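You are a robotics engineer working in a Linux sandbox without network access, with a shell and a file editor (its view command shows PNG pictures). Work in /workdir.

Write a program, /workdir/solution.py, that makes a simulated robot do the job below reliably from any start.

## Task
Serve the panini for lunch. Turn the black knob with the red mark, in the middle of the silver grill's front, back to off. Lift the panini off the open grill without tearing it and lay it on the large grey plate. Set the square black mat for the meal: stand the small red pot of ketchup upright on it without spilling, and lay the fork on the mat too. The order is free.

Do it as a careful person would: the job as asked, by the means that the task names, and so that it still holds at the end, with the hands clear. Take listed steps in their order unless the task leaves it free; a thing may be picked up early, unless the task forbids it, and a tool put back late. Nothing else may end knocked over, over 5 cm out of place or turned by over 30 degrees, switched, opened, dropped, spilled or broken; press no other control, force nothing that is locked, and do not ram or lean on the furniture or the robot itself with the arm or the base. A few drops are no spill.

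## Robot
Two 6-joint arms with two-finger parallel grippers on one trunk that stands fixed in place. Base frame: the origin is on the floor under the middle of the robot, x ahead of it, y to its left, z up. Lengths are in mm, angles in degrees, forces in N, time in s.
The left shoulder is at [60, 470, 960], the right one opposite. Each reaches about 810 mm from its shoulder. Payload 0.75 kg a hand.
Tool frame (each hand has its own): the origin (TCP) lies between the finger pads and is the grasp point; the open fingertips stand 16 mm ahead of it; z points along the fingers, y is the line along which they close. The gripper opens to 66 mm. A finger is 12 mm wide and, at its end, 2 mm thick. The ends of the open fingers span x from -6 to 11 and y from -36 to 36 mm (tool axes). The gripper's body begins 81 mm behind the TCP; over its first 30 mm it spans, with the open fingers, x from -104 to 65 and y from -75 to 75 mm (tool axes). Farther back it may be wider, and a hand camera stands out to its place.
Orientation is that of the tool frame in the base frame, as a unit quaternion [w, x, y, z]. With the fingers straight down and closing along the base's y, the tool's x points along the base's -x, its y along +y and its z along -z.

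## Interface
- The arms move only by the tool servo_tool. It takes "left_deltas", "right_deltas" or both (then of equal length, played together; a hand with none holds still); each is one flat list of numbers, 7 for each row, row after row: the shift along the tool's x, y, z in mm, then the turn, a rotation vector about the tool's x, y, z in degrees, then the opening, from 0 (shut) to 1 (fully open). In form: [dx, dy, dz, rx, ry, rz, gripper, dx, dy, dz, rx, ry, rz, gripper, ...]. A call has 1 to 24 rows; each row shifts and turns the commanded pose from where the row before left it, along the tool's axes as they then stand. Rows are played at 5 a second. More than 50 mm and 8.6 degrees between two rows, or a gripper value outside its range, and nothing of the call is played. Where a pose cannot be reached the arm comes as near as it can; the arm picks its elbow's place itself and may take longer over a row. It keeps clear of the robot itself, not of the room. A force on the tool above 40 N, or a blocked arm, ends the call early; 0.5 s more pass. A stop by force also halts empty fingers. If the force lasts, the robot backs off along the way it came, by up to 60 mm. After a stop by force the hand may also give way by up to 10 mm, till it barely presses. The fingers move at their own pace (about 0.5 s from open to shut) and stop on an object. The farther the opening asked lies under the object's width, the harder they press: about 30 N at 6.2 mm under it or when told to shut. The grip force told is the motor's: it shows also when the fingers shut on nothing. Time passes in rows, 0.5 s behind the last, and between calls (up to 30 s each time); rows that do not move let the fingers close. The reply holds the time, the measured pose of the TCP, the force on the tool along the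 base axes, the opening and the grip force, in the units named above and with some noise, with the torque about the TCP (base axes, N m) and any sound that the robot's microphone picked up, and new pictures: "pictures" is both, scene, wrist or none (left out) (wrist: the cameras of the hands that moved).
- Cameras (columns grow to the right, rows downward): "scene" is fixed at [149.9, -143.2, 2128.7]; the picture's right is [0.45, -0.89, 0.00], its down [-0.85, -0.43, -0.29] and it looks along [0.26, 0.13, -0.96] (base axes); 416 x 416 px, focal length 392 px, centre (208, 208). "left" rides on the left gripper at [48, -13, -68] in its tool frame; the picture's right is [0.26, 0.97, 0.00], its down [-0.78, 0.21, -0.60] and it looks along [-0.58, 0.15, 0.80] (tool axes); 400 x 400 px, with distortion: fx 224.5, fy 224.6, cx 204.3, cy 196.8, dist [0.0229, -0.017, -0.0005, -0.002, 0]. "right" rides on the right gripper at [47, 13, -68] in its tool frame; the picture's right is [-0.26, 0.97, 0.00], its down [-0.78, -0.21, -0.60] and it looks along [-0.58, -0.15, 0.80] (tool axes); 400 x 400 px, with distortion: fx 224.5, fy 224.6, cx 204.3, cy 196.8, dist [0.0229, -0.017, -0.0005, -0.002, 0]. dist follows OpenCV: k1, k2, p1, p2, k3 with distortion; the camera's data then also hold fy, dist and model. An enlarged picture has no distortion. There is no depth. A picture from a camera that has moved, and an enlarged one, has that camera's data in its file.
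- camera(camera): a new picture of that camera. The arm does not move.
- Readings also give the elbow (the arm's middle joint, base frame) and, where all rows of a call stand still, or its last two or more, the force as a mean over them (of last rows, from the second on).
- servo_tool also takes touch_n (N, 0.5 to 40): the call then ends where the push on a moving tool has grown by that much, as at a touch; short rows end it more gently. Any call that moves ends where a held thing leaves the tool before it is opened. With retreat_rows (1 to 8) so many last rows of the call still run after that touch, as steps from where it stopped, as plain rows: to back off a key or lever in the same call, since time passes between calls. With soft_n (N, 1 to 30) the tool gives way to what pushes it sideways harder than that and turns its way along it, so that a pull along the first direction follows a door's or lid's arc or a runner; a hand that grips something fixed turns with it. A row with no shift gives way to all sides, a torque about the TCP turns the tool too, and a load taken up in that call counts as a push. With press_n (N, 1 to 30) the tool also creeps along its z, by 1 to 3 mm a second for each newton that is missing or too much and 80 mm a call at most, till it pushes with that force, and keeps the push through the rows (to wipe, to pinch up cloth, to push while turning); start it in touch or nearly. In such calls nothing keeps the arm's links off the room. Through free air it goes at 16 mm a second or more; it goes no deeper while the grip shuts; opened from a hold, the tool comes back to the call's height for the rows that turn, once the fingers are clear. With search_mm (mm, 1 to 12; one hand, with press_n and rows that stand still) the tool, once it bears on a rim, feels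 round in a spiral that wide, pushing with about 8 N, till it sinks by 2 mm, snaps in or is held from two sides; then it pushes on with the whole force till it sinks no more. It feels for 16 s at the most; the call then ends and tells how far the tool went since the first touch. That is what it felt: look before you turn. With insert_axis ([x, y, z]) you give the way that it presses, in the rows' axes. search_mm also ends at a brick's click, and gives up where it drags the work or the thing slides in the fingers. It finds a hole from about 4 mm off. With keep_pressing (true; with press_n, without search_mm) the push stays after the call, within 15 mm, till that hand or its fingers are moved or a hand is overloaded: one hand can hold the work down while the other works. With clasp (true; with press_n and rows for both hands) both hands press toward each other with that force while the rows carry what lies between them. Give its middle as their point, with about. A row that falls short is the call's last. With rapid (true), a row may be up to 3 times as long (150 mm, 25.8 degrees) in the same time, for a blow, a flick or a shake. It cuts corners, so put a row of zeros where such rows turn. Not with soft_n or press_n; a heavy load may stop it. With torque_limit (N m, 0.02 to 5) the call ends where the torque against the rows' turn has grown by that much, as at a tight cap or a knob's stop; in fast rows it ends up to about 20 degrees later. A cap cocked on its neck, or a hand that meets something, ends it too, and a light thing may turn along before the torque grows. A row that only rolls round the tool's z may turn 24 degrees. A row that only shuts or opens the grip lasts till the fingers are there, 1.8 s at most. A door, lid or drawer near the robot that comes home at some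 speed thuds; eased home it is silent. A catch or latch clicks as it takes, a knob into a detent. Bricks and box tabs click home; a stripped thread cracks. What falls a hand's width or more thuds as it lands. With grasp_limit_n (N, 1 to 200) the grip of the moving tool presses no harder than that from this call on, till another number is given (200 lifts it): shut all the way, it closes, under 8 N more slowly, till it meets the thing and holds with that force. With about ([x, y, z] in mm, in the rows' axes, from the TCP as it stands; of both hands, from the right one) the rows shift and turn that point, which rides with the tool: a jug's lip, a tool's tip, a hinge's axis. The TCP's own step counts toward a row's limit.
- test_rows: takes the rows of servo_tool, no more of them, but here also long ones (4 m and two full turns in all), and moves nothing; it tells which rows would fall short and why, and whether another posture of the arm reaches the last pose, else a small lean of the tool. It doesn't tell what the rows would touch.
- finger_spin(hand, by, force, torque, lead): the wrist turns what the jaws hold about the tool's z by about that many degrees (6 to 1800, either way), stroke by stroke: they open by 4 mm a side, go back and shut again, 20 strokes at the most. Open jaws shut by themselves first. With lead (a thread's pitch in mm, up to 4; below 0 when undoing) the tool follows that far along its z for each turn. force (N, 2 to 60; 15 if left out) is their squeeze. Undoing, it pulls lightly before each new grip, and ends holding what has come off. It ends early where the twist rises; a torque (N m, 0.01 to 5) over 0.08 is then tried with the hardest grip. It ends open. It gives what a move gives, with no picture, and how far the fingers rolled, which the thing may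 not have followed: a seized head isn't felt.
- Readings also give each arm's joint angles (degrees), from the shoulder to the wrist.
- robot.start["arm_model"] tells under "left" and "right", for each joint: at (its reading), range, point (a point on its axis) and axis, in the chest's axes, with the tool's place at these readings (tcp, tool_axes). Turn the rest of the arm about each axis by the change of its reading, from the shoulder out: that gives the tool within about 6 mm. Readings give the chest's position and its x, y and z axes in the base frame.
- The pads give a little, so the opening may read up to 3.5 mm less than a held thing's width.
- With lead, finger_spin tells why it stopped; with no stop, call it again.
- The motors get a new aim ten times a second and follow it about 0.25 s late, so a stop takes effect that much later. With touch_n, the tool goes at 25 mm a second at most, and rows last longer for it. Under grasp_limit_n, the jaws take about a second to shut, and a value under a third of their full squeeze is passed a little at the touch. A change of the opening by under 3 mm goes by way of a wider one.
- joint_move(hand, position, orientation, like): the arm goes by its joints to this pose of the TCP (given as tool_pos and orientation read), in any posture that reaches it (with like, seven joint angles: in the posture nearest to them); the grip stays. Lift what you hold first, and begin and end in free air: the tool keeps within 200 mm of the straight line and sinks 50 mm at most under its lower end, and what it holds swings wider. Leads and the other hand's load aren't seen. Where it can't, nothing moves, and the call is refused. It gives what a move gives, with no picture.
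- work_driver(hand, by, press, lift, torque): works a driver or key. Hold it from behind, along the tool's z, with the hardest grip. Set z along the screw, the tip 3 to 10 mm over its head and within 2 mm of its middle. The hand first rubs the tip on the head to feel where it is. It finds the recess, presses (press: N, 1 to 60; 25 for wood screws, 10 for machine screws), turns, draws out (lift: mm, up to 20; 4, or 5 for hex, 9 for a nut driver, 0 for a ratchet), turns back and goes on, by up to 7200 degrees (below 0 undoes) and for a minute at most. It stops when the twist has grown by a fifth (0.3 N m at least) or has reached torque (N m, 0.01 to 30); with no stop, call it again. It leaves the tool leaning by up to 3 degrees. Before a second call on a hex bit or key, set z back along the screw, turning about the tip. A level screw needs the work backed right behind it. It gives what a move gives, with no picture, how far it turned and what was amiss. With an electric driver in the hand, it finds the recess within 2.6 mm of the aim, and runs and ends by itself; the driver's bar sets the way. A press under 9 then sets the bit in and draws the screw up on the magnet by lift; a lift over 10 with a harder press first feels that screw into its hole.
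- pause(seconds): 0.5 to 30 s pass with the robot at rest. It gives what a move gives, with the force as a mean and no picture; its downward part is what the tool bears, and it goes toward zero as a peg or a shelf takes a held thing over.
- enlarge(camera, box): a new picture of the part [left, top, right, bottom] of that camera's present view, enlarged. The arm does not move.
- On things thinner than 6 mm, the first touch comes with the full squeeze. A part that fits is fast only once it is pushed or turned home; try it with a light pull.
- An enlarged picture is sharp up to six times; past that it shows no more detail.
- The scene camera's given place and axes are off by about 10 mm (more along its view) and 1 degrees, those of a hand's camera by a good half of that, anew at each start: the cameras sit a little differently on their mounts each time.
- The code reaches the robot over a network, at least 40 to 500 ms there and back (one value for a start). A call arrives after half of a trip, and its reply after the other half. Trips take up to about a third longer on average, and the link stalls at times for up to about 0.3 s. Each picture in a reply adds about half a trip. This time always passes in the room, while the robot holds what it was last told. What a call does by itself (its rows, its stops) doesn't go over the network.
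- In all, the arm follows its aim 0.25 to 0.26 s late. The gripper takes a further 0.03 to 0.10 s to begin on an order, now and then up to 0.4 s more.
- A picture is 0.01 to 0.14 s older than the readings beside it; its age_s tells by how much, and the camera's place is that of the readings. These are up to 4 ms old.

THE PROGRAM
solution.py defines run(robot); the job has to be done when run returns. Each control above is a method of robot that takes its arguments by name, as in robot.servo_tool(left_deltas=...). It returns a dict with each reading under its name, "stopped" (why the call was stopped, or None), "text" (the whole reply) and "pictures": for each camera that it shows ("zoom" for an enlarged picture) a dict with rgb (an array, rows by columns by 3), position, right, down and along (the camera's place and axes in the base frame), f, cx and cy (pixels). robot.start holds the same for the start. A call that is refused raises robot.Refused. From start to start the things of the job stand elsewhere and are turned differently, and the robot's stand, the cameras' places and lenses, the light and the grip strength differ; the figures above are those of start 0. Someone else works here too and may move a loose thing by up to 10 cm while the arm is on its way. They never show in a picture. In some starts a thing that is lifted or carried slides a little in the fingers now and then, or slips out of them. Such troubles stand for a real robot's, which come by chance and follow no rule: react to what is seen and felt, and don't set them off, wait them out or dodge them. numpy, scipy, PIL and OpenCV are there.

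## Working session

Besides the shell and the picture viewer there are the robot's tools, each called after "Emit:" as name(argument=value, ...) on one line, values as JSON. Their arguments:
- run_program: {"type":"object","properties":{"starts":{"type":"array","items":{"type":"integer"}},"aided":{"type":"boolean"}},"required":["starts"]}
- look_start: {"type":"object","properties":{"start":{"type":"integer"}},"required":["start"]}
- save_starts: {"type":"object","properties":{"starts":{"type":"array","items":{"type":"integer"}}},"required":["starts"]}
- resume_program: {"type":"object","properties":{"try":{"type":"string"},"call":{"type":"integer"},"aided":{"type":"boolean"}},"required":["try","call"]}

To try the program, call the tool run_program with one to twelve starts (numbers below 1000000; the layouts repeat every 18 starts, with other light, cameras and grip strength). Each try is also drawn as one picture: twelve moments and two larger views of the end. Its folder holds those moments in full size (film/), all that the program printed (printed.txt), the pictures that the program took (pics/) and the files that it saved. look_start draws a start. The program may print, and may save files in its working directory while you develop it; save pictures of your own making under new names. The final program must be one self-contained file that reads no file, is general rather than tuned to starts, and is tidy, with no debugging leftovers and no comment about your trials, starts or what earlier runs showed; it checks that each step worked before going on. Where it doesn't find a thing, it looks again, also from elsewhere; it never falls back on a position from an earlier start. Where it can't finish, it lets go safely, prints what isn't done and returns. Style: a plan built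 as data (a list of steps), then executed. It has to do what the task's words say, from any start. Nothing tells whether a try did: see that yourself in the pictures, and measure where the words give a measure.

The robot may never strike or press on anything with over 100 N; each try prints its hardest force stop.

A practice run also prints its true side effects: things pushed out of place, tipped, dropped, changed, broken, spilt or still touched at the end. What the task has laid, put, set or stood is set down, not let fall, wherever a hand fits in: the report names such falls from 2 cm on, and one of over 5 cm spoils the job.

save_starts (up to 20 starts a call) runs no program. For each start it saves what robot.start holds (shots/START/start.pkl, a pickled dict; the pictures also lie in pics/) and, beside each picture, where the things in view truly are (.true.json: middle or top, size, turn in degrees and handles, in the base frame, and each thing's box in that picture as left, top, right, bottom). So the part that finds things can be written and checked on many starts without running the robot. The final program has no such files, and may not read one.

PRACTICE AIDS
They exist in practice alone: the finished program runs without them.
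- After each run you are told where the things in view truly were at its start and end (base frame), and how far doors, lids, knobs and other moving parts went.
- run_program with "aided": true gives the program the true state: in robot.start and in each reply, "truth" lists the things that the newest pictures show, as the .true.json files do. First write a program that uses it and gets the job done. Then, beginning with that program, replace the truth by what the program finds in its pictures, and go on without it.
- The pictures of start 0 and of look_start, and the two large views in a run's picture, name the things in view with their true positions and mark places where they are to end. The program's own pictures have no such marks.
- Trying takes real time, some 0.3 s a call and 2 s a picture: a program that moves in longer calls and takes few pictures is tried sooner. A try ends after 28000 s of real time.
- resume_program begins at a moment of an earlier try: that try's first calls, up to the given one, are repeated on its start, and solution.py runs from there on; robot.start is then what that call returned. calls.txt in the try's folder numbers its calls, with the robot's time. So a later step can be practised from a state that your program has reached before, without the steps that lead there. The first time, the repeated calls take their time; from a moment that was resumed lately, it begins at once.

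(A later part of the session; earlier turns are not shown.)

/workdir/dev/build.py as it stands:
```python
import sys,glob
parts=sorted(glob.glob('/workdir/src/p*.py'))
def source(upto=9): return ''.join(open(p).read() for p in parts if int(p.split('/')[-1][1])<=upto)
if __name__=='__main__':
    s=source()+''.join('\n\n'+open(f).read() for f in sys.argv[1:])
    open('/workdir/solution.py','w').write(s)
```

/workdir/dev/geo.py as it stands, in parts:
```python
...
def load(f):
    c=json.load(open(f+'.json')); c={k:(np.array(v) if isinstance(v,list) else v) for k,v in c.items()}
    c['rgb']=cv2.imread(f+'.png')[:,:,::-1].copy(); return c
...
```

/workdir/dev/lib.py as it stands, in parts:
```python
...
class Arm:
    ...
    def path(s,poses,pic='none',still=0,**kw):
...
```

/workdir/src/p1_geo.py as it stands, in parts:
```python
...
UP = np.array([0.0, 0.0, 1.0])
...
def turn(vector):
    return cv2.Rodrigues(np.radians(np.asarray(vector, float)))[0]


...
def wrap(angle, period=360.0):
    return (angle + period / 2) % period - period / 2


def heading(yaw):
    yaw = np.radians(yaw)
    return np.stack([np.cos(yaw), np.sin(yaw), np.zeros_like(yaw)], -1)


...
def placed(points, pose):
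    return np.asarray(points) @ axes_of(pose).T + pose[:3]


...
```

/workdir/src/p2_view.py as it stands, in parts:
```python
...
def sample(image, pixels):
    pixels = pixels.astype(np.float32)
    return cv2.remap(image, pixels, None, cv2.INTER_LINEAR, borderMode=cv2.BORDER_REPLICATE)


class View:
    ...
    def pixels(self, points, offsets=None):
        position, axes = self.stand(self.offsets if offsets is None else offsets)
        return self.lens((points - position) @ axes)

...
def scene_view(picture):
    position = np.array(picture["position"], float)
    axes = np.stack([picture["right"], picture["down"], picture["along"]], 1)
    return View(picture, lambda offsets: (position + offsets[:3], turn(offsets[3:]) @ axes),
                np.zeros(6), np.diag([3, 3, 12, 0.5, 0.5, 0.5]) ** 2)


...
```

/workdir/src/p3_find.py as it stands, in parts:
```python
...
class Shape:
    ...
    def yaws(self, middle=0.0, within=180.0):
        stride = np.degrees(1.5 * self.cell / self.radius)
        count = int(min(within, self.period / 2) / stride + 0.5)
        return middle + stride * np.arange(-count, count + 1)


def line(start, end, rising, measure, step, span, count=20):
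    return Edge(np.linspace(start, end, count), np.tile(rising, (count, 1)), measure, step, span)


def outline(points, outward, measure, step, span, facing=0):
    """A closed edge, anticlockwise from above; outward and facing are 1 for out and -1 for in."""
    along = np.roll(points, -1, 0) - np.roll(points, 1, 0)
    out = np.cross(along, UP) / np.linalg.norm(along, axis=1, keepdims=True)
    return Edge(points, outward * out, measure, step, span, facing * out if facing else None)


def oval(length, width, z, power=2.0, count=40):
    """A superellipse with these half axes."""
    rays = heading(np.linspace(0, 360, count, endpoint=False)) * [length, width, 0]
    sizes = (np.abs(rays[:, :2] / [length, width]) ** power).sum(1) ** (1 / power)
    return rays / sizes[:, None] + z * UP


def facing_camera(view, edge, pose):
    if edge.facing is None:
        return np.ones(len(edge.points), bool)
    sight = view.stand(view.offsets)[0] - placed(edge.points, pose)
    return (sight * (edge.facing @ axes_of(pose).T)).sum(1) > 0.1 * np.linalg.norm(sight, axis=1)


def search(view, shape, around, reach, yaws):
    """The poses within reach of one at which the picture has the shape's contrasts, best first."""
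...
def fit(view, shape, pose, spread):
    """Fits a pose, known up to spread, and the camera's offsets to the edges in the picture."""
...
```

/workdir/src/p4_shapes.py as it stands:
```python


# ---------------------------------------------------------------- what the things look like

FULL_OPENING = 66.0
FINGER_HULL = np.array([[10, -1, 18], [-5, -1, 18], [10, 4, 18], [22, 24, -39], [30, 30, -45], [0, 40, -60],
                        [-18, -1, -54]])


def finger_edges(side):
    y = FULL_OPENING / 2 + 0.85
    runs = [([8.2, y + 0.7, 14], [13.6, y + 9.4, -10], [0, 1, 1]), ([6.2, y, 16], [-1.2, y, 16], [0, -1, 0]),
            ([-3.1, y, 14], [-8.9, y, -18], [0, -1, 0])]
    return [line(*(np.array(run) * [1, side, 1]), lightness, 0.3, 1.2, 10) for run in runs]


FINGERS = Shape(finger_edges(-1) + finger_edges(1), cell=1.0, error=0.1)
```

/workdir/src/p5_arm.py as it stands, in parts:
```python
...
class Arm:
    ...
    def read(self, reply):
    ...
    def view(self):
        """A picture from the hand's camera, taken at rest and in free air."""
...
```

View /workdir/v/a.png

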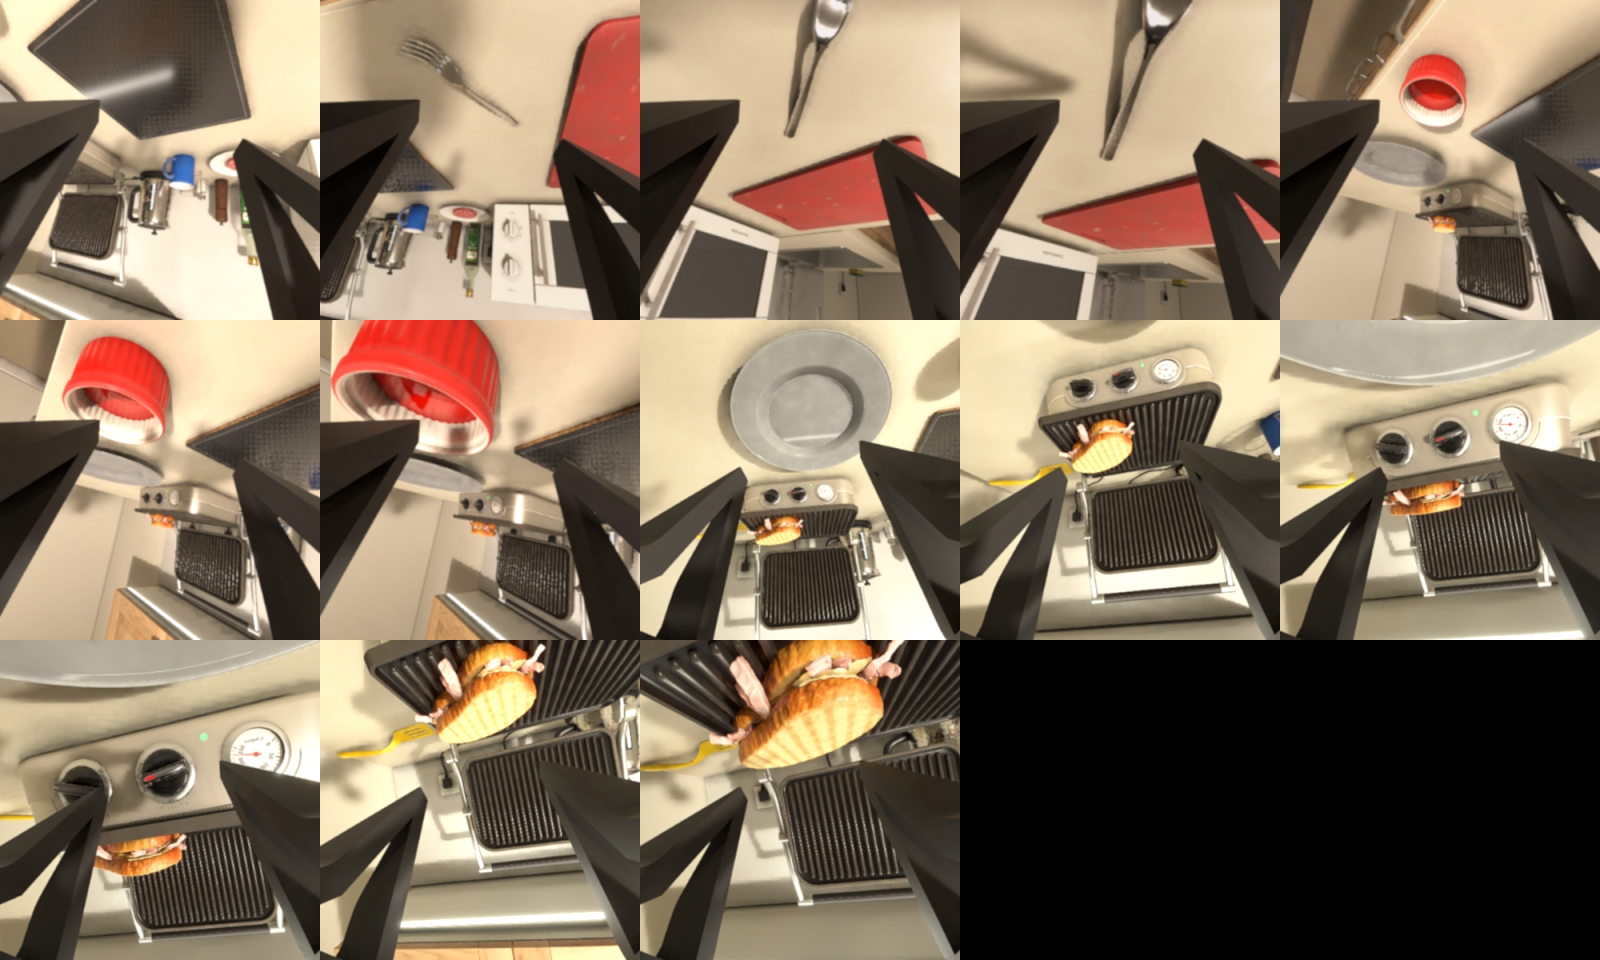

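View /workdir/v/b.png

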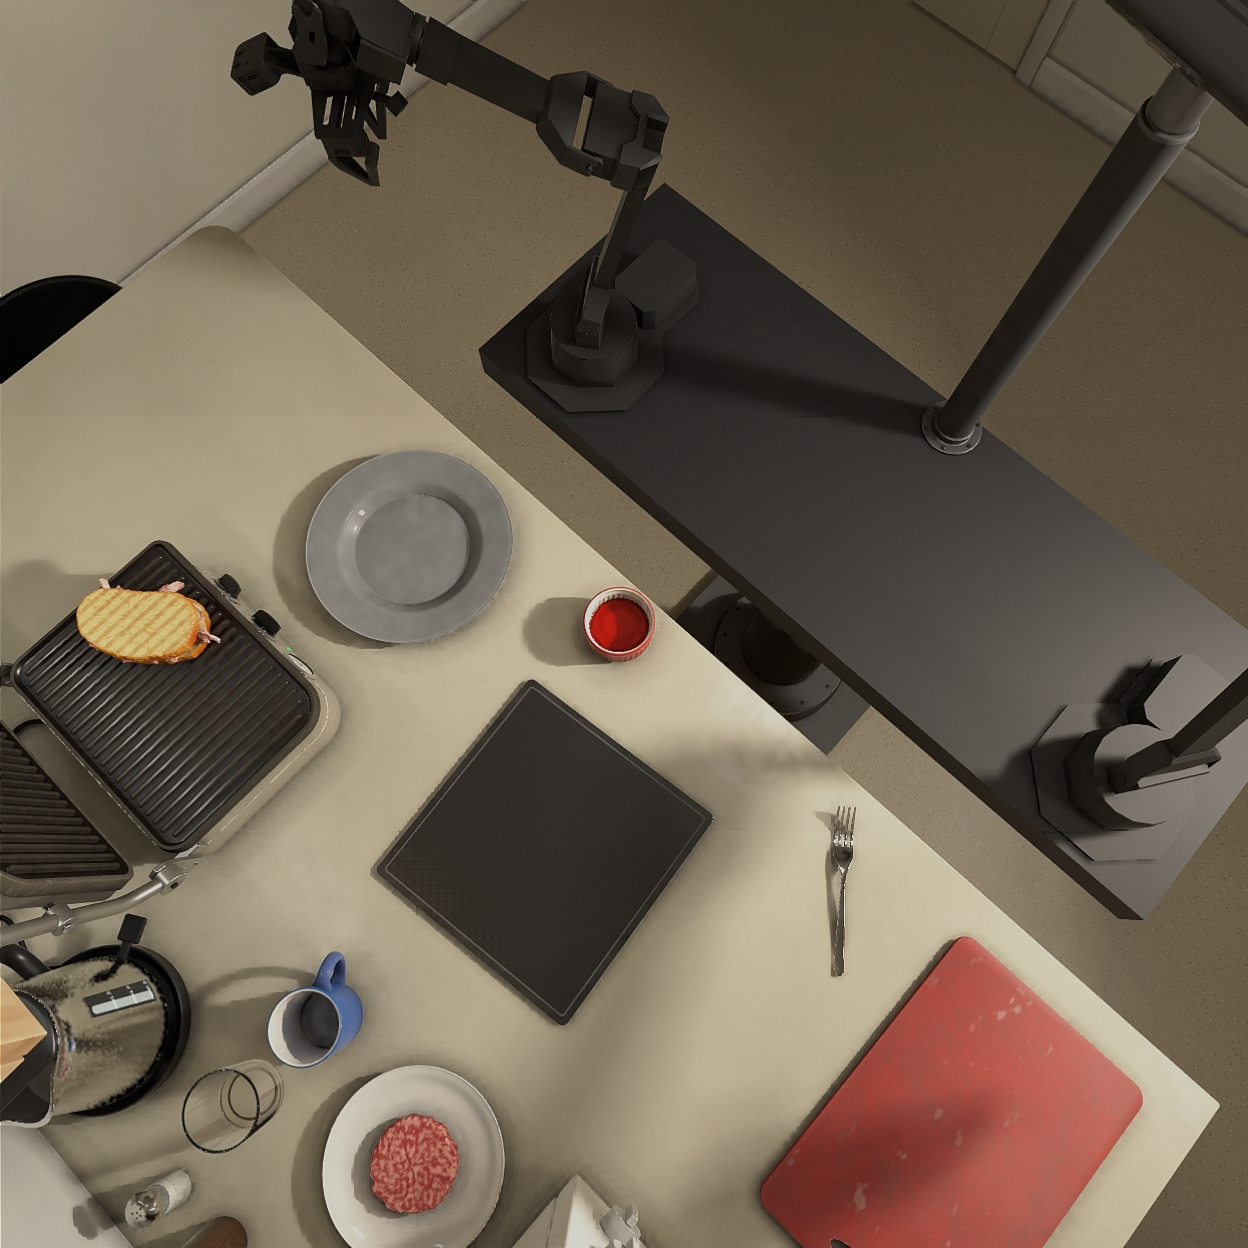

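Emit:
run_program(starts=[19,23,24,25,29,32], aided=true)

```text
start 19: the program ran to its end; ended at 58 s after 58 calls; force stops 0; side effects: none; picture: runs/019_start19/film.png
truly, at the start (base frame, mm): function dial middle [622.0, -349.0, 957.0], turned to 80.5 degrees (shut 0.0, open 80.0); panini middle [718.0, -418.0, 1024.0]; dinner plate middle [430.0, -187.0, 922.0], turned -175.0 degrees; ramekin middle [377.0, 177.0, 933.0], turned -178.0 degrees; table mat top [618.0, 229.0, 916.0], turned 179.0 degrees; fork middle [344.0, 428.0, 921.0], turned 154.0 degrees; plastic board middle [500.0, 650.0, 915.0], turned 0.0 degrees
truly, at the end (base frame, mm): function dial middle [622.0, -349.0, 957.0], turned to 80.5 degrees (shut 0.0, open 80.0); panini middle [718.0, -418.0, 1024.0]; dinner plate middle [430.0, -187.0, 922.0], turned -175.0 degrees; ramekin middle [377.0, 177.0, 933.0], turned -178.0 degrees; table mat top [618.0, 229.0, 916.0], turned 179.0 degrees; fork middle [344.0, 428.0, 921.0], turned 154.0 degrees; panini grill middle [760.0, -350.0, 974.0], turned -90.0 degrees; upper grill plate middle [928.0, -350.0, 1140.0], turned to 3.7 degrees (shut 0.0, open 21.0); grill lid middle [951.0, -350.0, 1204.0], turned to 90.0 degrees (shut 0.0, open 90.0); plastic board middle [500.0, 650.0, 915.0], turned 0.0 degrees; kettle switch middle [968.0, -188.0, 948.0], turned to 0.0 degrees (shut 0.0, open 14.0)
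truly, parts that move: function dial turns from 0 (shut) to 80 (open) degrees: 80.5 at the start, 80.5 to 80.5 on the way, 80.5 at the end; microwave power dial turns from 0 (shut) to 180 (open) degrees: 180 at the start, 180 to 180 on the way, 180 at the end; microwave timer dial turns from 0 (shut) to 300 (open) degrees: 0 at the start, 0 to 0 on the way, 0 at the end; left cabinet drawer slides from 0 (shut) to 475 (open) mm: 0 at the start, 0 to 0 on the way, 0 at the end; middle cabinet drawer slides from 0 (shut) to 475 (open) mm: 0 at the start, 0 to 0 on the way, 0 at the end; heat dial turns from 0 (shut) to 216 (open) degrees: 216 at the start, 216 to 216 on the way, 216 at the end; upper grill plate turns from 0 (shut) to 21 (open) degrees: 3.7 at the start, 3.7 to 3.7 on the way, 3.7 at the end; grill lid turns from 0 (shut) to 90 (open) degrees: 90 at the start, 90 to 90 on the way, 90 at the end
13 [ 45.01658401 -12.25098745 -71.0261873 ] [ 55.38286725  11.3298825  -73.45025837]

start 23: the program ran to its end; ended at 60 s after 58 calls; force stops 0; side effects: none; picture: runs/019_start23/film.png
truly, at the start (base frame, mm): function dial middle [622.0, -248.0, 957.0], turned to 80.5 degrees (shut 0.0, open 80.0); panini middle [718.0, -318.0, 1024.0]; dinner plate middle [422.0, -96.0, 922.0], turned -81.0 degrees; ramekin middle [336.0, 273.0, 933.0], turned 131.0 degrees; table mat top [610.0, 266.0, 916.0], turned 8.0 degrees; fork middle [353.0, 528.0, 921.0], turned -150.0 degrees; heat dial middle [622.0, -320.0, 956.0], turned to 216.0 degrees (shut 0.0, open 216.0); plastic board middle [500.0, 750.0, 915.0], turned 0.0 degrees; top right drawer unit drawer middle [492.0, -490.0, 778.0], slid to 0.0 (shut 0.0, open 475.0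); table mat middle [610.0, 266.0, 913.0], turned 8.0 degrees
truly, at the end (base frame, mm): function dial middle [622.0, -248.0, 957.0], turned to 80.5 degrees (shut 0.0, open 80.0); panini middle [718.0, -318.0, 1024.0]; dinner plate middle [422.0, -96.0, 922.0], turned -81.0 degrees; ramekin middle [336.0, 273.0, 933.0], turned 131.0 degrees; table mat top [610.0, 266.0, 916.0], turned 8.0 degrees; fork middle [353.0, 528.0, 921.0], turned -150.0 degrees; panini grill middle [760.0, -250.0, 974.0], turned -90.0 degrees; drip drawer middle [770.0, -362.0, 929.0], slid to 0.0 (shut 0.0, open 95.0); upper grill plate middle [928.0, -250.0, 1140.0], turned to 3.7 degrees (shut 0.0, open 21.0); grill lid middle [951.0, -250.0, 1204.0], turned to 90.0 degrees (shut 0.0, open 90.0); plastic board middle [500.0, 750.0, 915.0], turned 0.0 degrees; kettle switch middle [968.0, -87.0, 948.0], turned to 0.0 degrees (shut 0.0, open 14.0)
truly, parts that move: function dial turns from 0 (shut) to 80 (open) degrees: 80.5 at the start, 80.5 to 80.5 on the way, 80.5 at the end; heat dial turns from 0 (shut) to 216 (open) degrees: 216 at the start, 216 to 216 on the way, 216 at the end; top right drawer unit drawer slides from 0 (shut) to 475 (open) mm: 0 at the start, 0 to 0 on the way, 0 at the end; microwave power dial turns from 0 (shut) to 180 (open) degrees: 180 at the start, 180 to 180 on the way, 180 at the end; microwave timer dial turns from 0 (shut) to 300 (open) degrees: 0 at the start, 0 to 0 on the way, 0 at the end; left cabinet drawer slides from 0 (shut) to 475 (open) mm: 0 at the start, 0 to 0 on the way, 0 at the end; middle cabinet drawer slides from 0 (shut) to 475 (open) mm: 0 at the start, 0 to 0 on the way, 0 at the end; drip drawer slides from 0 (shut) to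 95 (open) mm: 0 at the start, 0 to 0 on the way, 0 at the end
13 [ 49.08510747 -13.92406993 -80.36537092] [ 48.02519966  11.41166305 -70.32996875]

start 24: the program ran to its end; ended at 63 s after 58 calls; force stops 0; side effects: none; picture: runs/019_start24/film.png
truly, at the start (base frame, mm): function dial middle [622.0, -248.0, 957.0], turned to 80.5 degrees (shut 0.0, open 80.0); panini middle [718.0, -318.0, 1024.0]; dinner plate middle [420.0, -164.0, 922.0], turned -93.0 degrees; ramekin middle [301.0, 265.0, 933.0], turned 166.0 degrees; table mat top [571.0, 258.0, 916.0], turned -159.0 degrees; fork middle [494.0, 529.0, 921.0], turned 178.0 degrees; heat dial middle [622.0, -320.0, 956.0], turned to 216.0 degrees (shut 0.0, open 216.0); top right drawer unit drawer middle [492.0, -490.0, 778.0], slid to 0.0 (shut 0.0, open 475.0); table mat middle [571.0, 258.0, 913.0], turned -159.0 degrees
truly, at the end (base frame, mm): function dial middle [622.0, -248.0, 957.0], turned to 80.5 degrees (shut 0.0, open 80.0); panini middle [718.0, -318.0, 1024.0]; dinner plate middle [420.0, -164.0, 922.0], turned -93.0 degrees; ramekin middle [301.0, 265.0, 933.0], turned 166.0 degrees; table mat top [571.0, 258.0, 916.0], turned -159.0 degrees; fork middle [494.0, 529.0, 921.0], turned 178.0 degrees; heat dial middle [622.0, -320.0, 956.0], turned to 216.0 degrees (shut 0.0, open 216.0); panini grill middle [760.0, -250.0, 974.0], turned -90.0 degrees; upper grill plate middle [928.0, -250.0, 1140.0], turned to 3.7 degrees (shut 0.0, open 21.0); grill lid middle [951.0, -250.0, 1204.0], turned to 90.0 degrees (shut 0.0, open 90.0); plastic board middle [500.0, 750.0, 915.0], turned 0.0 degrees; kettle switch middle [968.0, -87.0, 948.0], turned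 to 0.0 degrees (shut 0.0, open 14.0)
truly, parts that move: function dial turns from 0 (shut) to 80 (open) degrees: 80.5 at the start, 80.5 to 80.5 on the way, 80.5 at the end; heat dial turns from 0 (shut) to 216 (open) degrees: 216 at the start, 216 to 216 on the way, 216 at the end; top right drawer unit drawer slides from 0 (shut) to 475 (open) mm: 0 at the start, 0 to 0 on the way, 0 at the end; microwave power dial turns from 0 (shut) to 180 (open) degrees: 180 at the start, 180 to 180 on the way, 180 at the end; microwave timer dial turns from 0 (shut) to 300 (open) degrees: 0 at the start, 0 to 0 on the way, 0 at the end; microwave door turns from 0 (shut) to 100 (open) degrees: 0 at the start, 0 to 0 on the way, 0 at the end; middle cabinet drawer slides from 0 (shut) to 475 (open) mm: 0 at the start, 0 to 0 on the way, 0 at the end; drip drawer slides from 0 (shut) to 95 (open) mm: 0 at the start, 0 to 0 on the way, 0 at the end
13 [ 52.48302594 -13.41630341 -77.75324428] [ 46.42044696  11.62278492 -73.73807023]

start 25: the program ran to its end; ended at 80 s after 58 calls; force stops 0; side effects: none; picture: runs/019_start25/film.png
truly, at the start (base frame, mm): function dial middle [622.0, -298.0, 957.0], turned to 80.5 degrees (shut 0.0, open 80.0); panini middle [718.0, -368.0, 1024.0]; dinner plate middle [375.0, -228.0, 922.0], turned -1.0 degrees; ramekin middle [300.0, 90.0, 933.0], turned -2.0 degrees; table mat top [560.0, 180.0, 916.0], turned -90.0 degrees; fork middle [512.0, 461.0, 921.0], turned 126.0 degrees; plastic board middle [500.0, 700.0, 915.0], turned 0.0 degrees
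truly, at the end (base frame, mm): function dial middle [622.0, -298.0, 957.0], turned to 80.5 degrees (shut 0.0, open 80.0); panini middle [718.0, -368.0, 1024.0]; dinner plate middle [375.0, -228.0, 922.0], turned -1.0 degrees; ramekin middle [300.0, 90.0, 933.0], turned -2.0 degrees; table mat top [560.0, 180.0, 916.0], turned -90.0 degrees; fork middle [512.0, 461.0, 921.0], turned 126.0 degrees; heat dial middle [622.0, -370.0, 956.0], turned to 216.0 degrees (shut 0.0, open 216.0); panini grill middle [760.0, -300.0, 974.0], turned -90.0 degrees; upper grill plate middle [928.0, -300.0, 1140.0], turned to 3.7 degrees (shut 0.0, open 21.0); grill lid middle [951.0, -300.0, 1204.0], turned to 90.0 degrees (shut 0.0, open 90.0); top right drawer unit drawer middle [492.0, -540.0, 778.0], slid to 0.0 (shut 0.0, open 475.0); plastic board middle [500.0, 700.0, 915.0], turned 0.0 degrees; kettle switch middle [968.0, -137.0, 948.0], turned to 0.0 degrees (shut 0.0, open 14.0)
truly, parts that move: function dial turns from 0 (shut) to 80 (open) degrees: 80.5 at the start, 80.5 to 80.5 on the way, 80.5 at the end; microwave power dial turns from 0 (shut) to 180 (open) degrees: 180 at the start, 180 to 180 on the way, 180 at the end; microwave timer dial turns from 0 (shut) to 300 (open) degrees: 0 at the start, 0 to 0 on the way, 0 at the end; middle cabinet drawer slides from 0 (shut) to 475 (open) mm: 0 at the start, 0 to 0 on the way, 0 at the end; left cabinet drawer slides from 0 (shut) to 475 (open) mm: 0 at the start, 0 to 0 on the way, 0 at the end; microwave door turns from 0 (shut) to 100 (open) degrees: 0 at the start, 0 to 0 on the way, 0 at the end; heat dial turns from 0 (shut) to 216 (open) degrees: 216 at the start, 216 to 216 on the way, 216 at the end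; drip drawer slides from 0 (shut) to 95 (open) mm: 0 at the start, 0 to 0 on the way, 0 at the end
13 [ 50.42625377  -7.21750489 -78.58376465] [ 37.86637369  12.44759086 -63.8977358 ]

start 29: the program ran to its end; ended at 66 s after 58 calls; force stops 0; side effects: none; picture: runs/019_start29/film.png
truly, at the start (base frame, mm): function dial middle [672.0, -248.0, 957.0], turned to 80.5 degrees (shut 0.0, open 80.0); panini middle [768.0, -318.0, 1024.0]; dinner plate middle [470.0, -93.0, 922.0], turned -80.0 degrees; ramekin middle [364.0, 202.0, 933.0], turned -77.0 degrees; table mat top [610.0, 230.0, 916.0], turned -90.0 degrees; fork middle [574.0, 527.0, 921.0], turned -135.0 degrees; heat dial middle [672.0, -320.0, 956.0], turned to 216.0 degrees (shut 0.0, open 216.0); top right drawer unit drawer middle [542.0, -490.0, 778.0], slid to 0.0 (shut 0.0, open 475.0)
truly, at the end (base frame, mm): function dial middle [672.0, -248.0, 957.0], turned to 80.5 degrees (shut 0.0, open 80.0); panini middle [768.0, -318.0, 1024.0]; dinner plate middle [470.0, -93.0, 922.0], turned -80.0 degrees; ramekin middle [364.0, 202.0, 933.0], turned -77.0 degrees; table mat top [610.0, 230.0, 916.0], turned -90.0 degrees; fork middle [511.0, 498.0, 921.0], turned -134.0 degrees; heat dial middle [672.0, -320.0, 956.0], turned to 216.0 degrees (shut 0.0, open 216.0); panini grill middle [810.0, -250.0, 974.0], turned -90.0 degrees; drip drawer middle [820.0, -362.0, 929.0], slid to 0.0 (shut 0.0, open 95.0); upper grill plate middle [978.0, -250.0, 1140.0], turned to 3.7 degrees (shut 0.0, open 21.0); grill lid middle [1001.0, -250.0, 1204.0], turned to 90.0 degrees (shut 0.0, open 90.0); kettle switch middle [1018.0, -87.0, 948.0], turned to 0.0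 degrees (shut 0.0, open 14.0)
truly, parts that move: function dial turns from 0 (shut) to 80 (open) degrees: 80.5 at the start, 80.5 to 80.5 on the way, 80.5 at the end; heat dial turns from 0 (shut) to 216 (open) degrees: 216 at the start, 216 to 216 on the way, 216 at the end; top right drawer unit drawer slides from 0 (shut) to 475 (open) mm: 0 at the start, 0 to 0 on the way, 0 at the end; microwave power dial turns from 0 (shut) to 180 (open) degrees: 180 at the start, 180 to 180 on the way, 180 at the end; middle cabinet drawer slides from 0 (shut) to 475 (open) mm: 0 at the start, 0 to 0 on the way, 0 at the end; microwave timer dial turns from 0 (shut) to 300 (open) degrees: 0 at the start, 0 to 0 on the way, 0 at the end; microwave door turns from 0 (shut) to 100 (open) degrees: 0 at the start, 0 to 0 on the way, 0 at the end; drip drawer slides from 0 (shut) to 95 (open) mm: 0 at the start, 0 to 0 on the way, 0 at the end
13 [ 47.40643111  -7.34509397 -64.44791526] [ 49.27644515   4.26625669 -77.94126357]

start 32: the program ran to its end; ended at 69 s after 58 calls; force stops 0; side effects: none; picture: runs/019_start32/film.png
truly, at the start (base frame, mm): function dial middle [622.0, -298.0, 957.0], turned to 80.5 degrees (shut 0.0, open 80.0); panini middle [718.0, -368.0, 1024.0]; dinner plate middle [414.0, -164.0, 922.0], turned 5.0 degrees; ramekin middle [348.0, 179.0, 933.0], turned 39.0 degrees; table mat top [577.0, 168.0, 916.0], turned -93.0 degrees; fork middle [465.0, 427.0, 921.0], turned -36.0 degrees; plastic board middle [500.0, 700.0, 915.0], turned 0.0 degrees
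truly, at the end (base frame, mm): function dial middle [622.0, -298.0, 957.0], turned to 80.5 degrees (shut 0.0, open 80.0); panini middle [718.0, -368.0, 1024.0]; dinner plate middle [414.0, -164.0, 922.0], turned 5.0 degrees; ramekin middle [348.0, 179.0, 933.0], turned 39.0 degrees; table mat top [577.0, 168.0, 916.0], turned -93.0 degrees; fork middle [465.0, 427.0, 921.0], turned -36.0 degrees; heat dial middle [622.0, -370.0, 956.0], turned to 216.0 degrees (shut 0.0, open 216.0); panini grill middle [760.0, -300.0, 974.0], turned -90.0 degrees; upper grill plate middle [928.0, -300.0, 1140.0], turned to 3.7 degrees (shut 0.0, open 21.0); grill lid middle [951.0, -300.0, 1204.0], turned to 90.0 degrees (shut 0.0, open 90.0); plastic board middle [500.0, 700.0, 915.0], turned 0.0 degrees; kettle switch middle [968.0, -137.0, 948.0], turned to 0.0 degrees (shut 0.0, open 14.0)
truly, parts that move: function dial turns from 0 (shut) to 80 (open) degrees: 80.5 at the start, 80.5 to 80.5 on the way, 80.5 at the end; microwave power dial turns from 0 (shut) to 180 (open) degrees: 180 at the start, 180 to 180 on the way, 180 at the end; middle cabinet drawer slides from 0 (shut) to 475 (open) mm: 0 at the start, 0 to 0 on the way, 0 at the end; microwave timer dial turns from 0 (shut) to 300 (open) degrees: 0 at the start, 0 to 0 on the way, 0 at the end; heat dial turns from 0 (shut) to 216 (open) degrees: 216 at the start, 216 to 216 on the way, 216 at the end; upper grill plate turns from 0 (shut) to 21 (open) degrees: 3.7 at the start, 3.7 to 3.7 on the way, 3.7 at the end; grill lid turns from 0 (shut) to 90 (open) degrees: 90 at the start, 90 to 90 on the way, 90 at the end; kettle switch turns from 0 (shut) to 14 (open) degrees: 0 at the start, 0 to 0 on the way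, 0 at the end
13 [ 50.99942496 -14.76956705 -73.70026762] [ 53.22250117  13.01728475 -80.74843961]
```

```bash
cd /workdir; cat > dev/data.py <<'E'
import sys,glob,pickle,time; sys.path.insert(0,'/workdir/dev')
from build import source
exec(source())
np.set_printoptions(suppress=True,precision=1,linewidth=170)
DATA={int(f.split('start')[1].split('/')[0]):pickle.load(open(f,'rb')) for f in sorted(glob.glob('/workdir/runs/01[89]*/data.pkl'))}
def grid_show(ims,cols,scale=1,name='a'):
    ims=list(ims)
    while len(ims)%cols: ims.append(ims[0]*0)
    im=np.vstack([np.hstack(ims[i:i+cols]) for i in range(0,len(ims),cols)])
    cv2.imwrite(f'/workdir/v/{name}.png',cv2.resize(np.ascontiguousarray(im[:,:,::-1]).astype(np.uint8),None,fx=scale,fy=scale,interpolation=cv2.INTER_AREA))
def top(view,c,half,cell=1.0,yaw=0):
    s=np.arange(-half,half,cell); g=np.stack(np.broadcast_arrays(-s[:,None],-s,0.),-1)@turn([0,0,yaw]).T+c
    return sample(view.rgb,view.pixels(g))
def TP(T,n): return np.array(T[n].get('centre') or T[n]['top'],float)
E
python - <<'E'
exec(open('dev/data.py').read())
ims=[]
for k,d in DATA.items():
    v=scene_view(d['mosaic']); c=TP(d['T'],'panini')+[42,68,-20]; im=top(v,c,200); ims.append(im); print(k,d['mosaic']['position']-c)
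grid_show(ims,4)
E
```

```text
18 [ -38.8  202.1 1000. ]
33 [-199.9  546.7 1079.6]
19 [-267.   321.4 1165.9]
23 [-324.8   82.8 1059.1]
24 [-264.6  184.  1042.7]
25 [-624.7  121.  1015.1]
29 [ -45.8  157.6 1008.7]
32 [-37.9 378.8 996.9]
```

View /workdir/v/a.png

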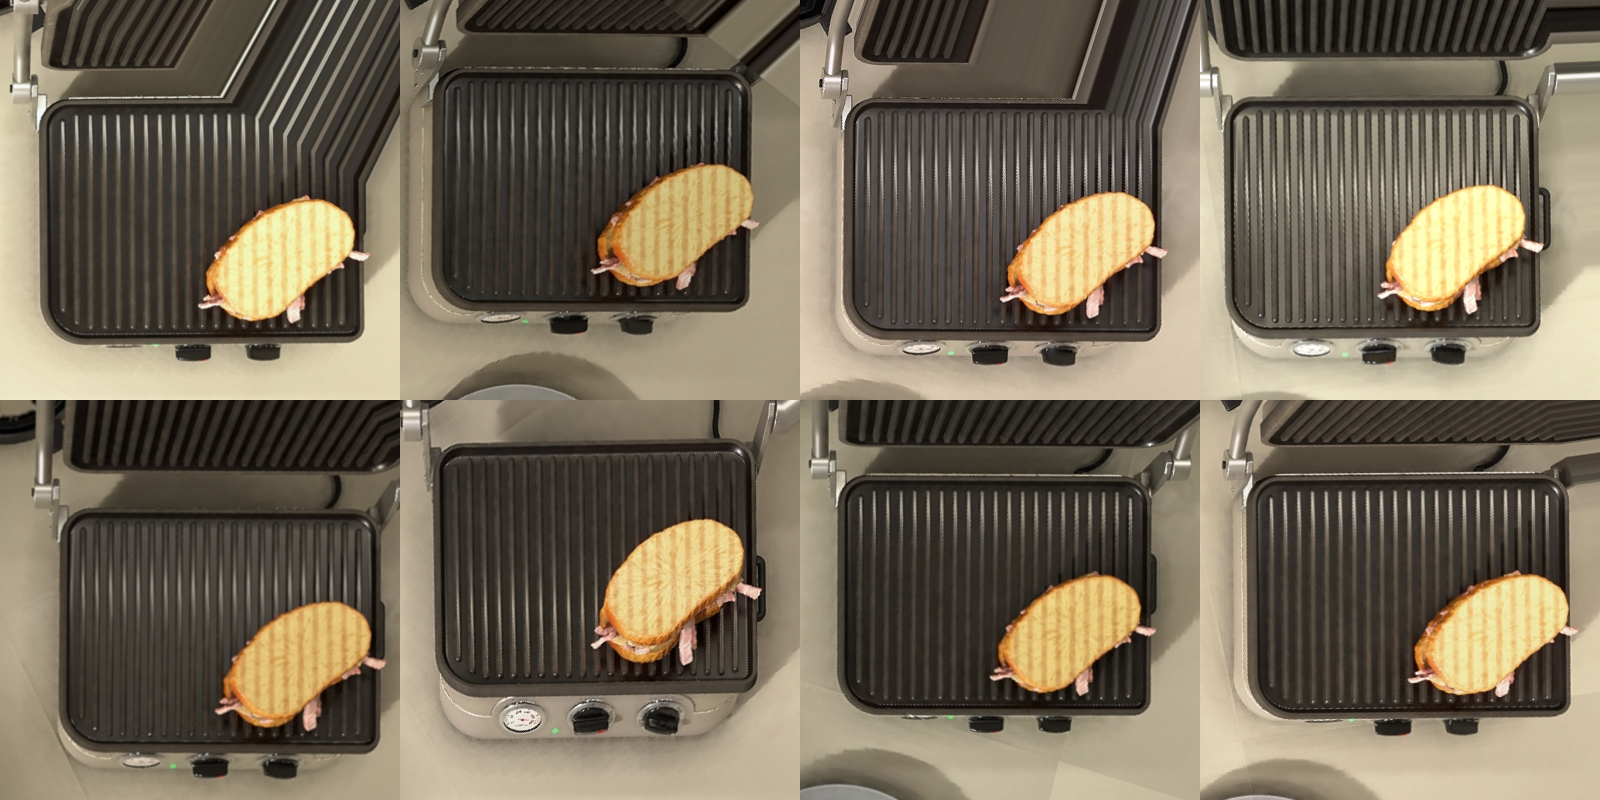

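```bash
cd /workdir; cat >> src/p4_shapes.py <<'E'


def rectangle(length, width, z, corner, *contrast):
    """The four sides of a dark rectangle with these half sizes."""
    edges = []
    for yaw, (out, half) in zip((0, 90, 180, 270), [(length, width), (width, length)] * 2):
        ends = np.array([[out, corner - half, z], [out, half - corner, z]]) @ turn([0, 0, yaw]).T
        edges.append(line(*ends, heading(yaw), lightness, *contrast, count=16))
    return edges


PANEL_AXES = turn([0, 10, 0]) @ [[0, 0, -1], [1, 0, 0], [0, 1, 0]]     # left, up and out of the grill's front
KNOB = np.array([-129.0, 0.0, -48.3])                                   # from the middle of the grill plate


def on_panel(edge):
    edge.points, edge.rising = KNOB + edge.points @ PANEL_AXES.T, edge.rising @ PANEL_AXES.T
    return edge


GRILL_PLATE = rectangle(122, 160, -4, 40, 0.3, 7)
PANEL = [on_panel(edge) for edge in (
    outline(oval(19.5, 19.5, 3.1, 30), 1, lightness, 0.4, 4),
    outline(oval(19.3, 19.3, 3.1, 30) + [-72, -1.3, 0], 1, lightness, 0.4, 4),
    outline(oval(19.0, 19.0, 2.6, 30) + [71, 0, 0], -1, lightness, 0.3, 3),
    line([-110, 37.8, 3.1], [110, 37.8, 3.1], [0, -1, 0], lightness, 0.4, 4),
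    line([-100, -37.8, -1.8], [100, -37.8, -1.8], [0, 1, 0], lightness, 0.2, 3, count=10))]

GRILL = Shape(GRILL_PLATE, cell=6, error=2.0, period=180)
GRILL_FRONT = Shape(PANEL, cell=2, error=0.3)
MAT = Shape(rectangle(148, 148, -2, 15, 0.4, 10), cell=8, error=1.5, period=90)
PLATE = Shape([outline(oval(134, 134, 17, 60), 1, paleness, 0.15, 7)], cell=5, error=1.5, period=0)
POT = Shape([outline(oval(42.5, 42.5, 46), 1, redness, 0.3, 2.5),
             outline(oval(37, 37, 21), -1, redness, 0.6, 4, facing=-1),
             outline(oval(39, 39, 1), -1, redness, 0.6, 4, facing=1)], cell=2, error=0.8, period=0)
E
sed -i 's/def oval(length, width, z, power=2.0, count=40):/def oval(length, width, z, count=40):/' src/p3_find.py
python - <<'E'
p='src/p3_find.py'; s=open(p).read()
i=s.index('    """A superellipse'); j=s.index('def facing_camera')
s=s[:i]+'    return heading(np.linspace(0, 360, count, endpoint=False)) * [length, width, 0] + z * UP\n\n\n'+s[j:]
open(p,'w').write(s)
E
cat >> dev/data.py <<'E'
def true_poses(T):
    P=lambda n,z,dy=0: np.r_[TP(T,n)[:2],z,T[n].get('yaw',0)+dy,0,0]
    g=P('panini',1004)+[42,70,0,0,0,0]
    return dict(mat=P('table mat',916),plate=P('dinner plate',917),pot=P('ramekin',910),grill=g,fork=P('fork',910),panini=P('panini',1004,-48))
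def draw(view,shape,pose,offsets=None,im=None,sc=1,col=(0,255,0)):
    if im is None: im=cv2.resize(view.picture['rgb'],None,fx=sc,fy=sc,interpolation=cv2.INTER_CUBIC).copy()
    for e in shape.edges:
        for u,v in view.pixels(placed(e.points,pose),offsets)[facing_camera(view,e,pose)]: cv2.circle(im,(int((u+.5)*sc),int((v+.5)*sc)),1,col,-1)
    return im
E
python - <<'E'
exec(open('dev/data.py').read())
for k,d in DATA.items():
    v=scene_view(d['mosaic']); tp=true_poses(d['T']); print(k)
    for n,sh in dict(mat=MAT,plate=PLATE,pot=POT,grill=GRILL).items():
        t=time.time()
        pk=search(v,sh,np.r_[580,0,tp[n][2],0,0,0],[330,700],sh.yaws(0,20 if n=='grill' else 180)); t=time.time()-t
        s=fit(v,sh,pk[0][1],[20,20,.5,5 if sh.period else 1e-3,.1,.1]); s2=fit(v,sh,pk[1][1],[20,20,.5,5 if sh.period else 1e-3,.1,.1])
        print('  %-6s %.1fs'%(n,t),'%.2f %.2f'%(pk[0][0],pk[1][0]),'sup %.2f %.2f'%(s.support,s2.support),(s.pose-tp[n])[:2],'%.1f'%wrap(s.pose[3]-tp[n][3],sh.period or 1e-3),s.offsets[2].round(0))
E
```

```text
18
  mat    0.1s 0.77 0.50 sup 0.81 0.91 [-24.6  -9.1] -1.0 -24.0
  plate  0.0s 0.71 0.43 sup 0.95 0.42 [-2.1  1.3] 0.0 -34.0
  pot    0.2s 0.67 0.16 sup 0.73 0.24 [-30.1   2.6] 0.0 -21.0
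  grill  0.1s 0.75 0.58 sup 0.98 0.48 [-17.7  -6.7] 0.6 10.0
33
  mat    0.1s 0.99 0.57 sup 1.00 0.62 [15.3  6.3] -0.3 16.0
  plate  0.0s 0.97 0.41 sup 0.95 0.30 [17.5  5.8] -0.0 2.0
  pot    0.2s 0.75 0.26 sup 0.86 0.28 [22.8  9.6] -0.0 -2.0
  grill  0.1s 0.76 0.55 sup 0.95 0.48 [15.5  0.7] -0.5 16.0
19
  mat    0.1s 1.00 0.51 sup 1.00 0.52 [-7.2  3.3] -0.6 21.0
  plate  0.0s 0.97 0.50 sup 0.88 0.38 [-10.5   0.3] 0.0 -17.0
  pot    0.1s 0.77 0.32 sup 1.00 0.31 [-4.8 -7.4] -0.0 -9.0
  grill  0.1s 0.78 0.52 sup 0.98 0.48 [-11.4  -9. ] -0.3 18.0
23
  mat    0.1s 1.00 0.64 sup 1.00 0.59 [-29.5  31.7] -0.1 -15.0
  plate  0.0s 0.95 0.44 sup 1.00 0.43 [-10.5  11.1] 0.0 -17.0
  pot    0.4s 0.63 0.16 sup 0.84 0.36 [-13.    6.5] -0.0 -20.0
  grill  0.1s 0.92 0.53 sup 0.97 0.48 [-11.5   5.8] 0.6 31.0
24
  mat    0.1s 1.00 0.59 sup 0.97 0.62 [-22.5 -24.7] -0.5 -24.0
  plate  0.0s 0.82 0.42 sup 0.98 0.38 [-21.7 -13.5] 0.0 -35.0
  pot    0.1s 0.58 0.21 sup 0.72 0.34 [-17.5 -17.2] -0.0 -23.0
  grill  0.1s 0.92 0.56 sup 1.00 0.48 [ -6.9 -29.2] -0.4 33.0
25
  mat    0.1s 1.00 1.00 sup 1.00 1.00 [ 34.5 -11.9] 1.3 -17.0
  plate  0.0s 0.94 0.47 sup 0.98 0.50 [23.  -1.6] -0.0 -17.0
  pot    0.1s 0.81 0.18 sup 0.87 0.29 [21.4 -5.8] -0.0 -14.0
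  grill  0.1s 0.93 0.64 sup 0.84 0.66 [ 9.3 -2.7] 1.0 -11.0
29
  mat    0.1s 0.96 0.53 sup 0.88 0.67 [ 13.1 -10.7] -0.2 -10.0
  plate  0.0s 0.93 0.44 sup 0.97 0.43 [19.8  3.2] 0.0 -11.0
  pot    0.1s 0.72 0.14 sup 0.86 0.19 [13.8 11.6] -0.0 -9.0
  grill  0.1s 0.86 0.68 sup 0.78 0.70 [ 5.7 -1.5] -0.2 17.0
32
  mat    0.1s 0.94 0.64 sup 0.81 0.59 [ 8.1 -9.9] 0.8 -25.0
  plate  0.0s 0.87 0.55 sup 0.97 0.55 [20.8 -4.3] 0.0 -14.0
  pot    0.2s 0.40 0.23 sup 0.62 0.26 [11.9 -7.8] -0.0 -17.0
  grill  0.1s 0.86 0.65 sup 0.94 0.66 [ 4.3 -1.1] 0.5 -4.0
```

```bash
cd /workdir; python - <<'E'
exec(open('dev/data.py').read())
ims=[]
for k,d in DATA.items():
    v=scene_view(d['mosaic']); c=np.array([500,TP(d['T'],'table mat')[1]-50,916]); im=top(v,c,520,1.3); ims.append(im[200:650])
grid_show(ims,2,.9)
E
```

```text
(no output)
```

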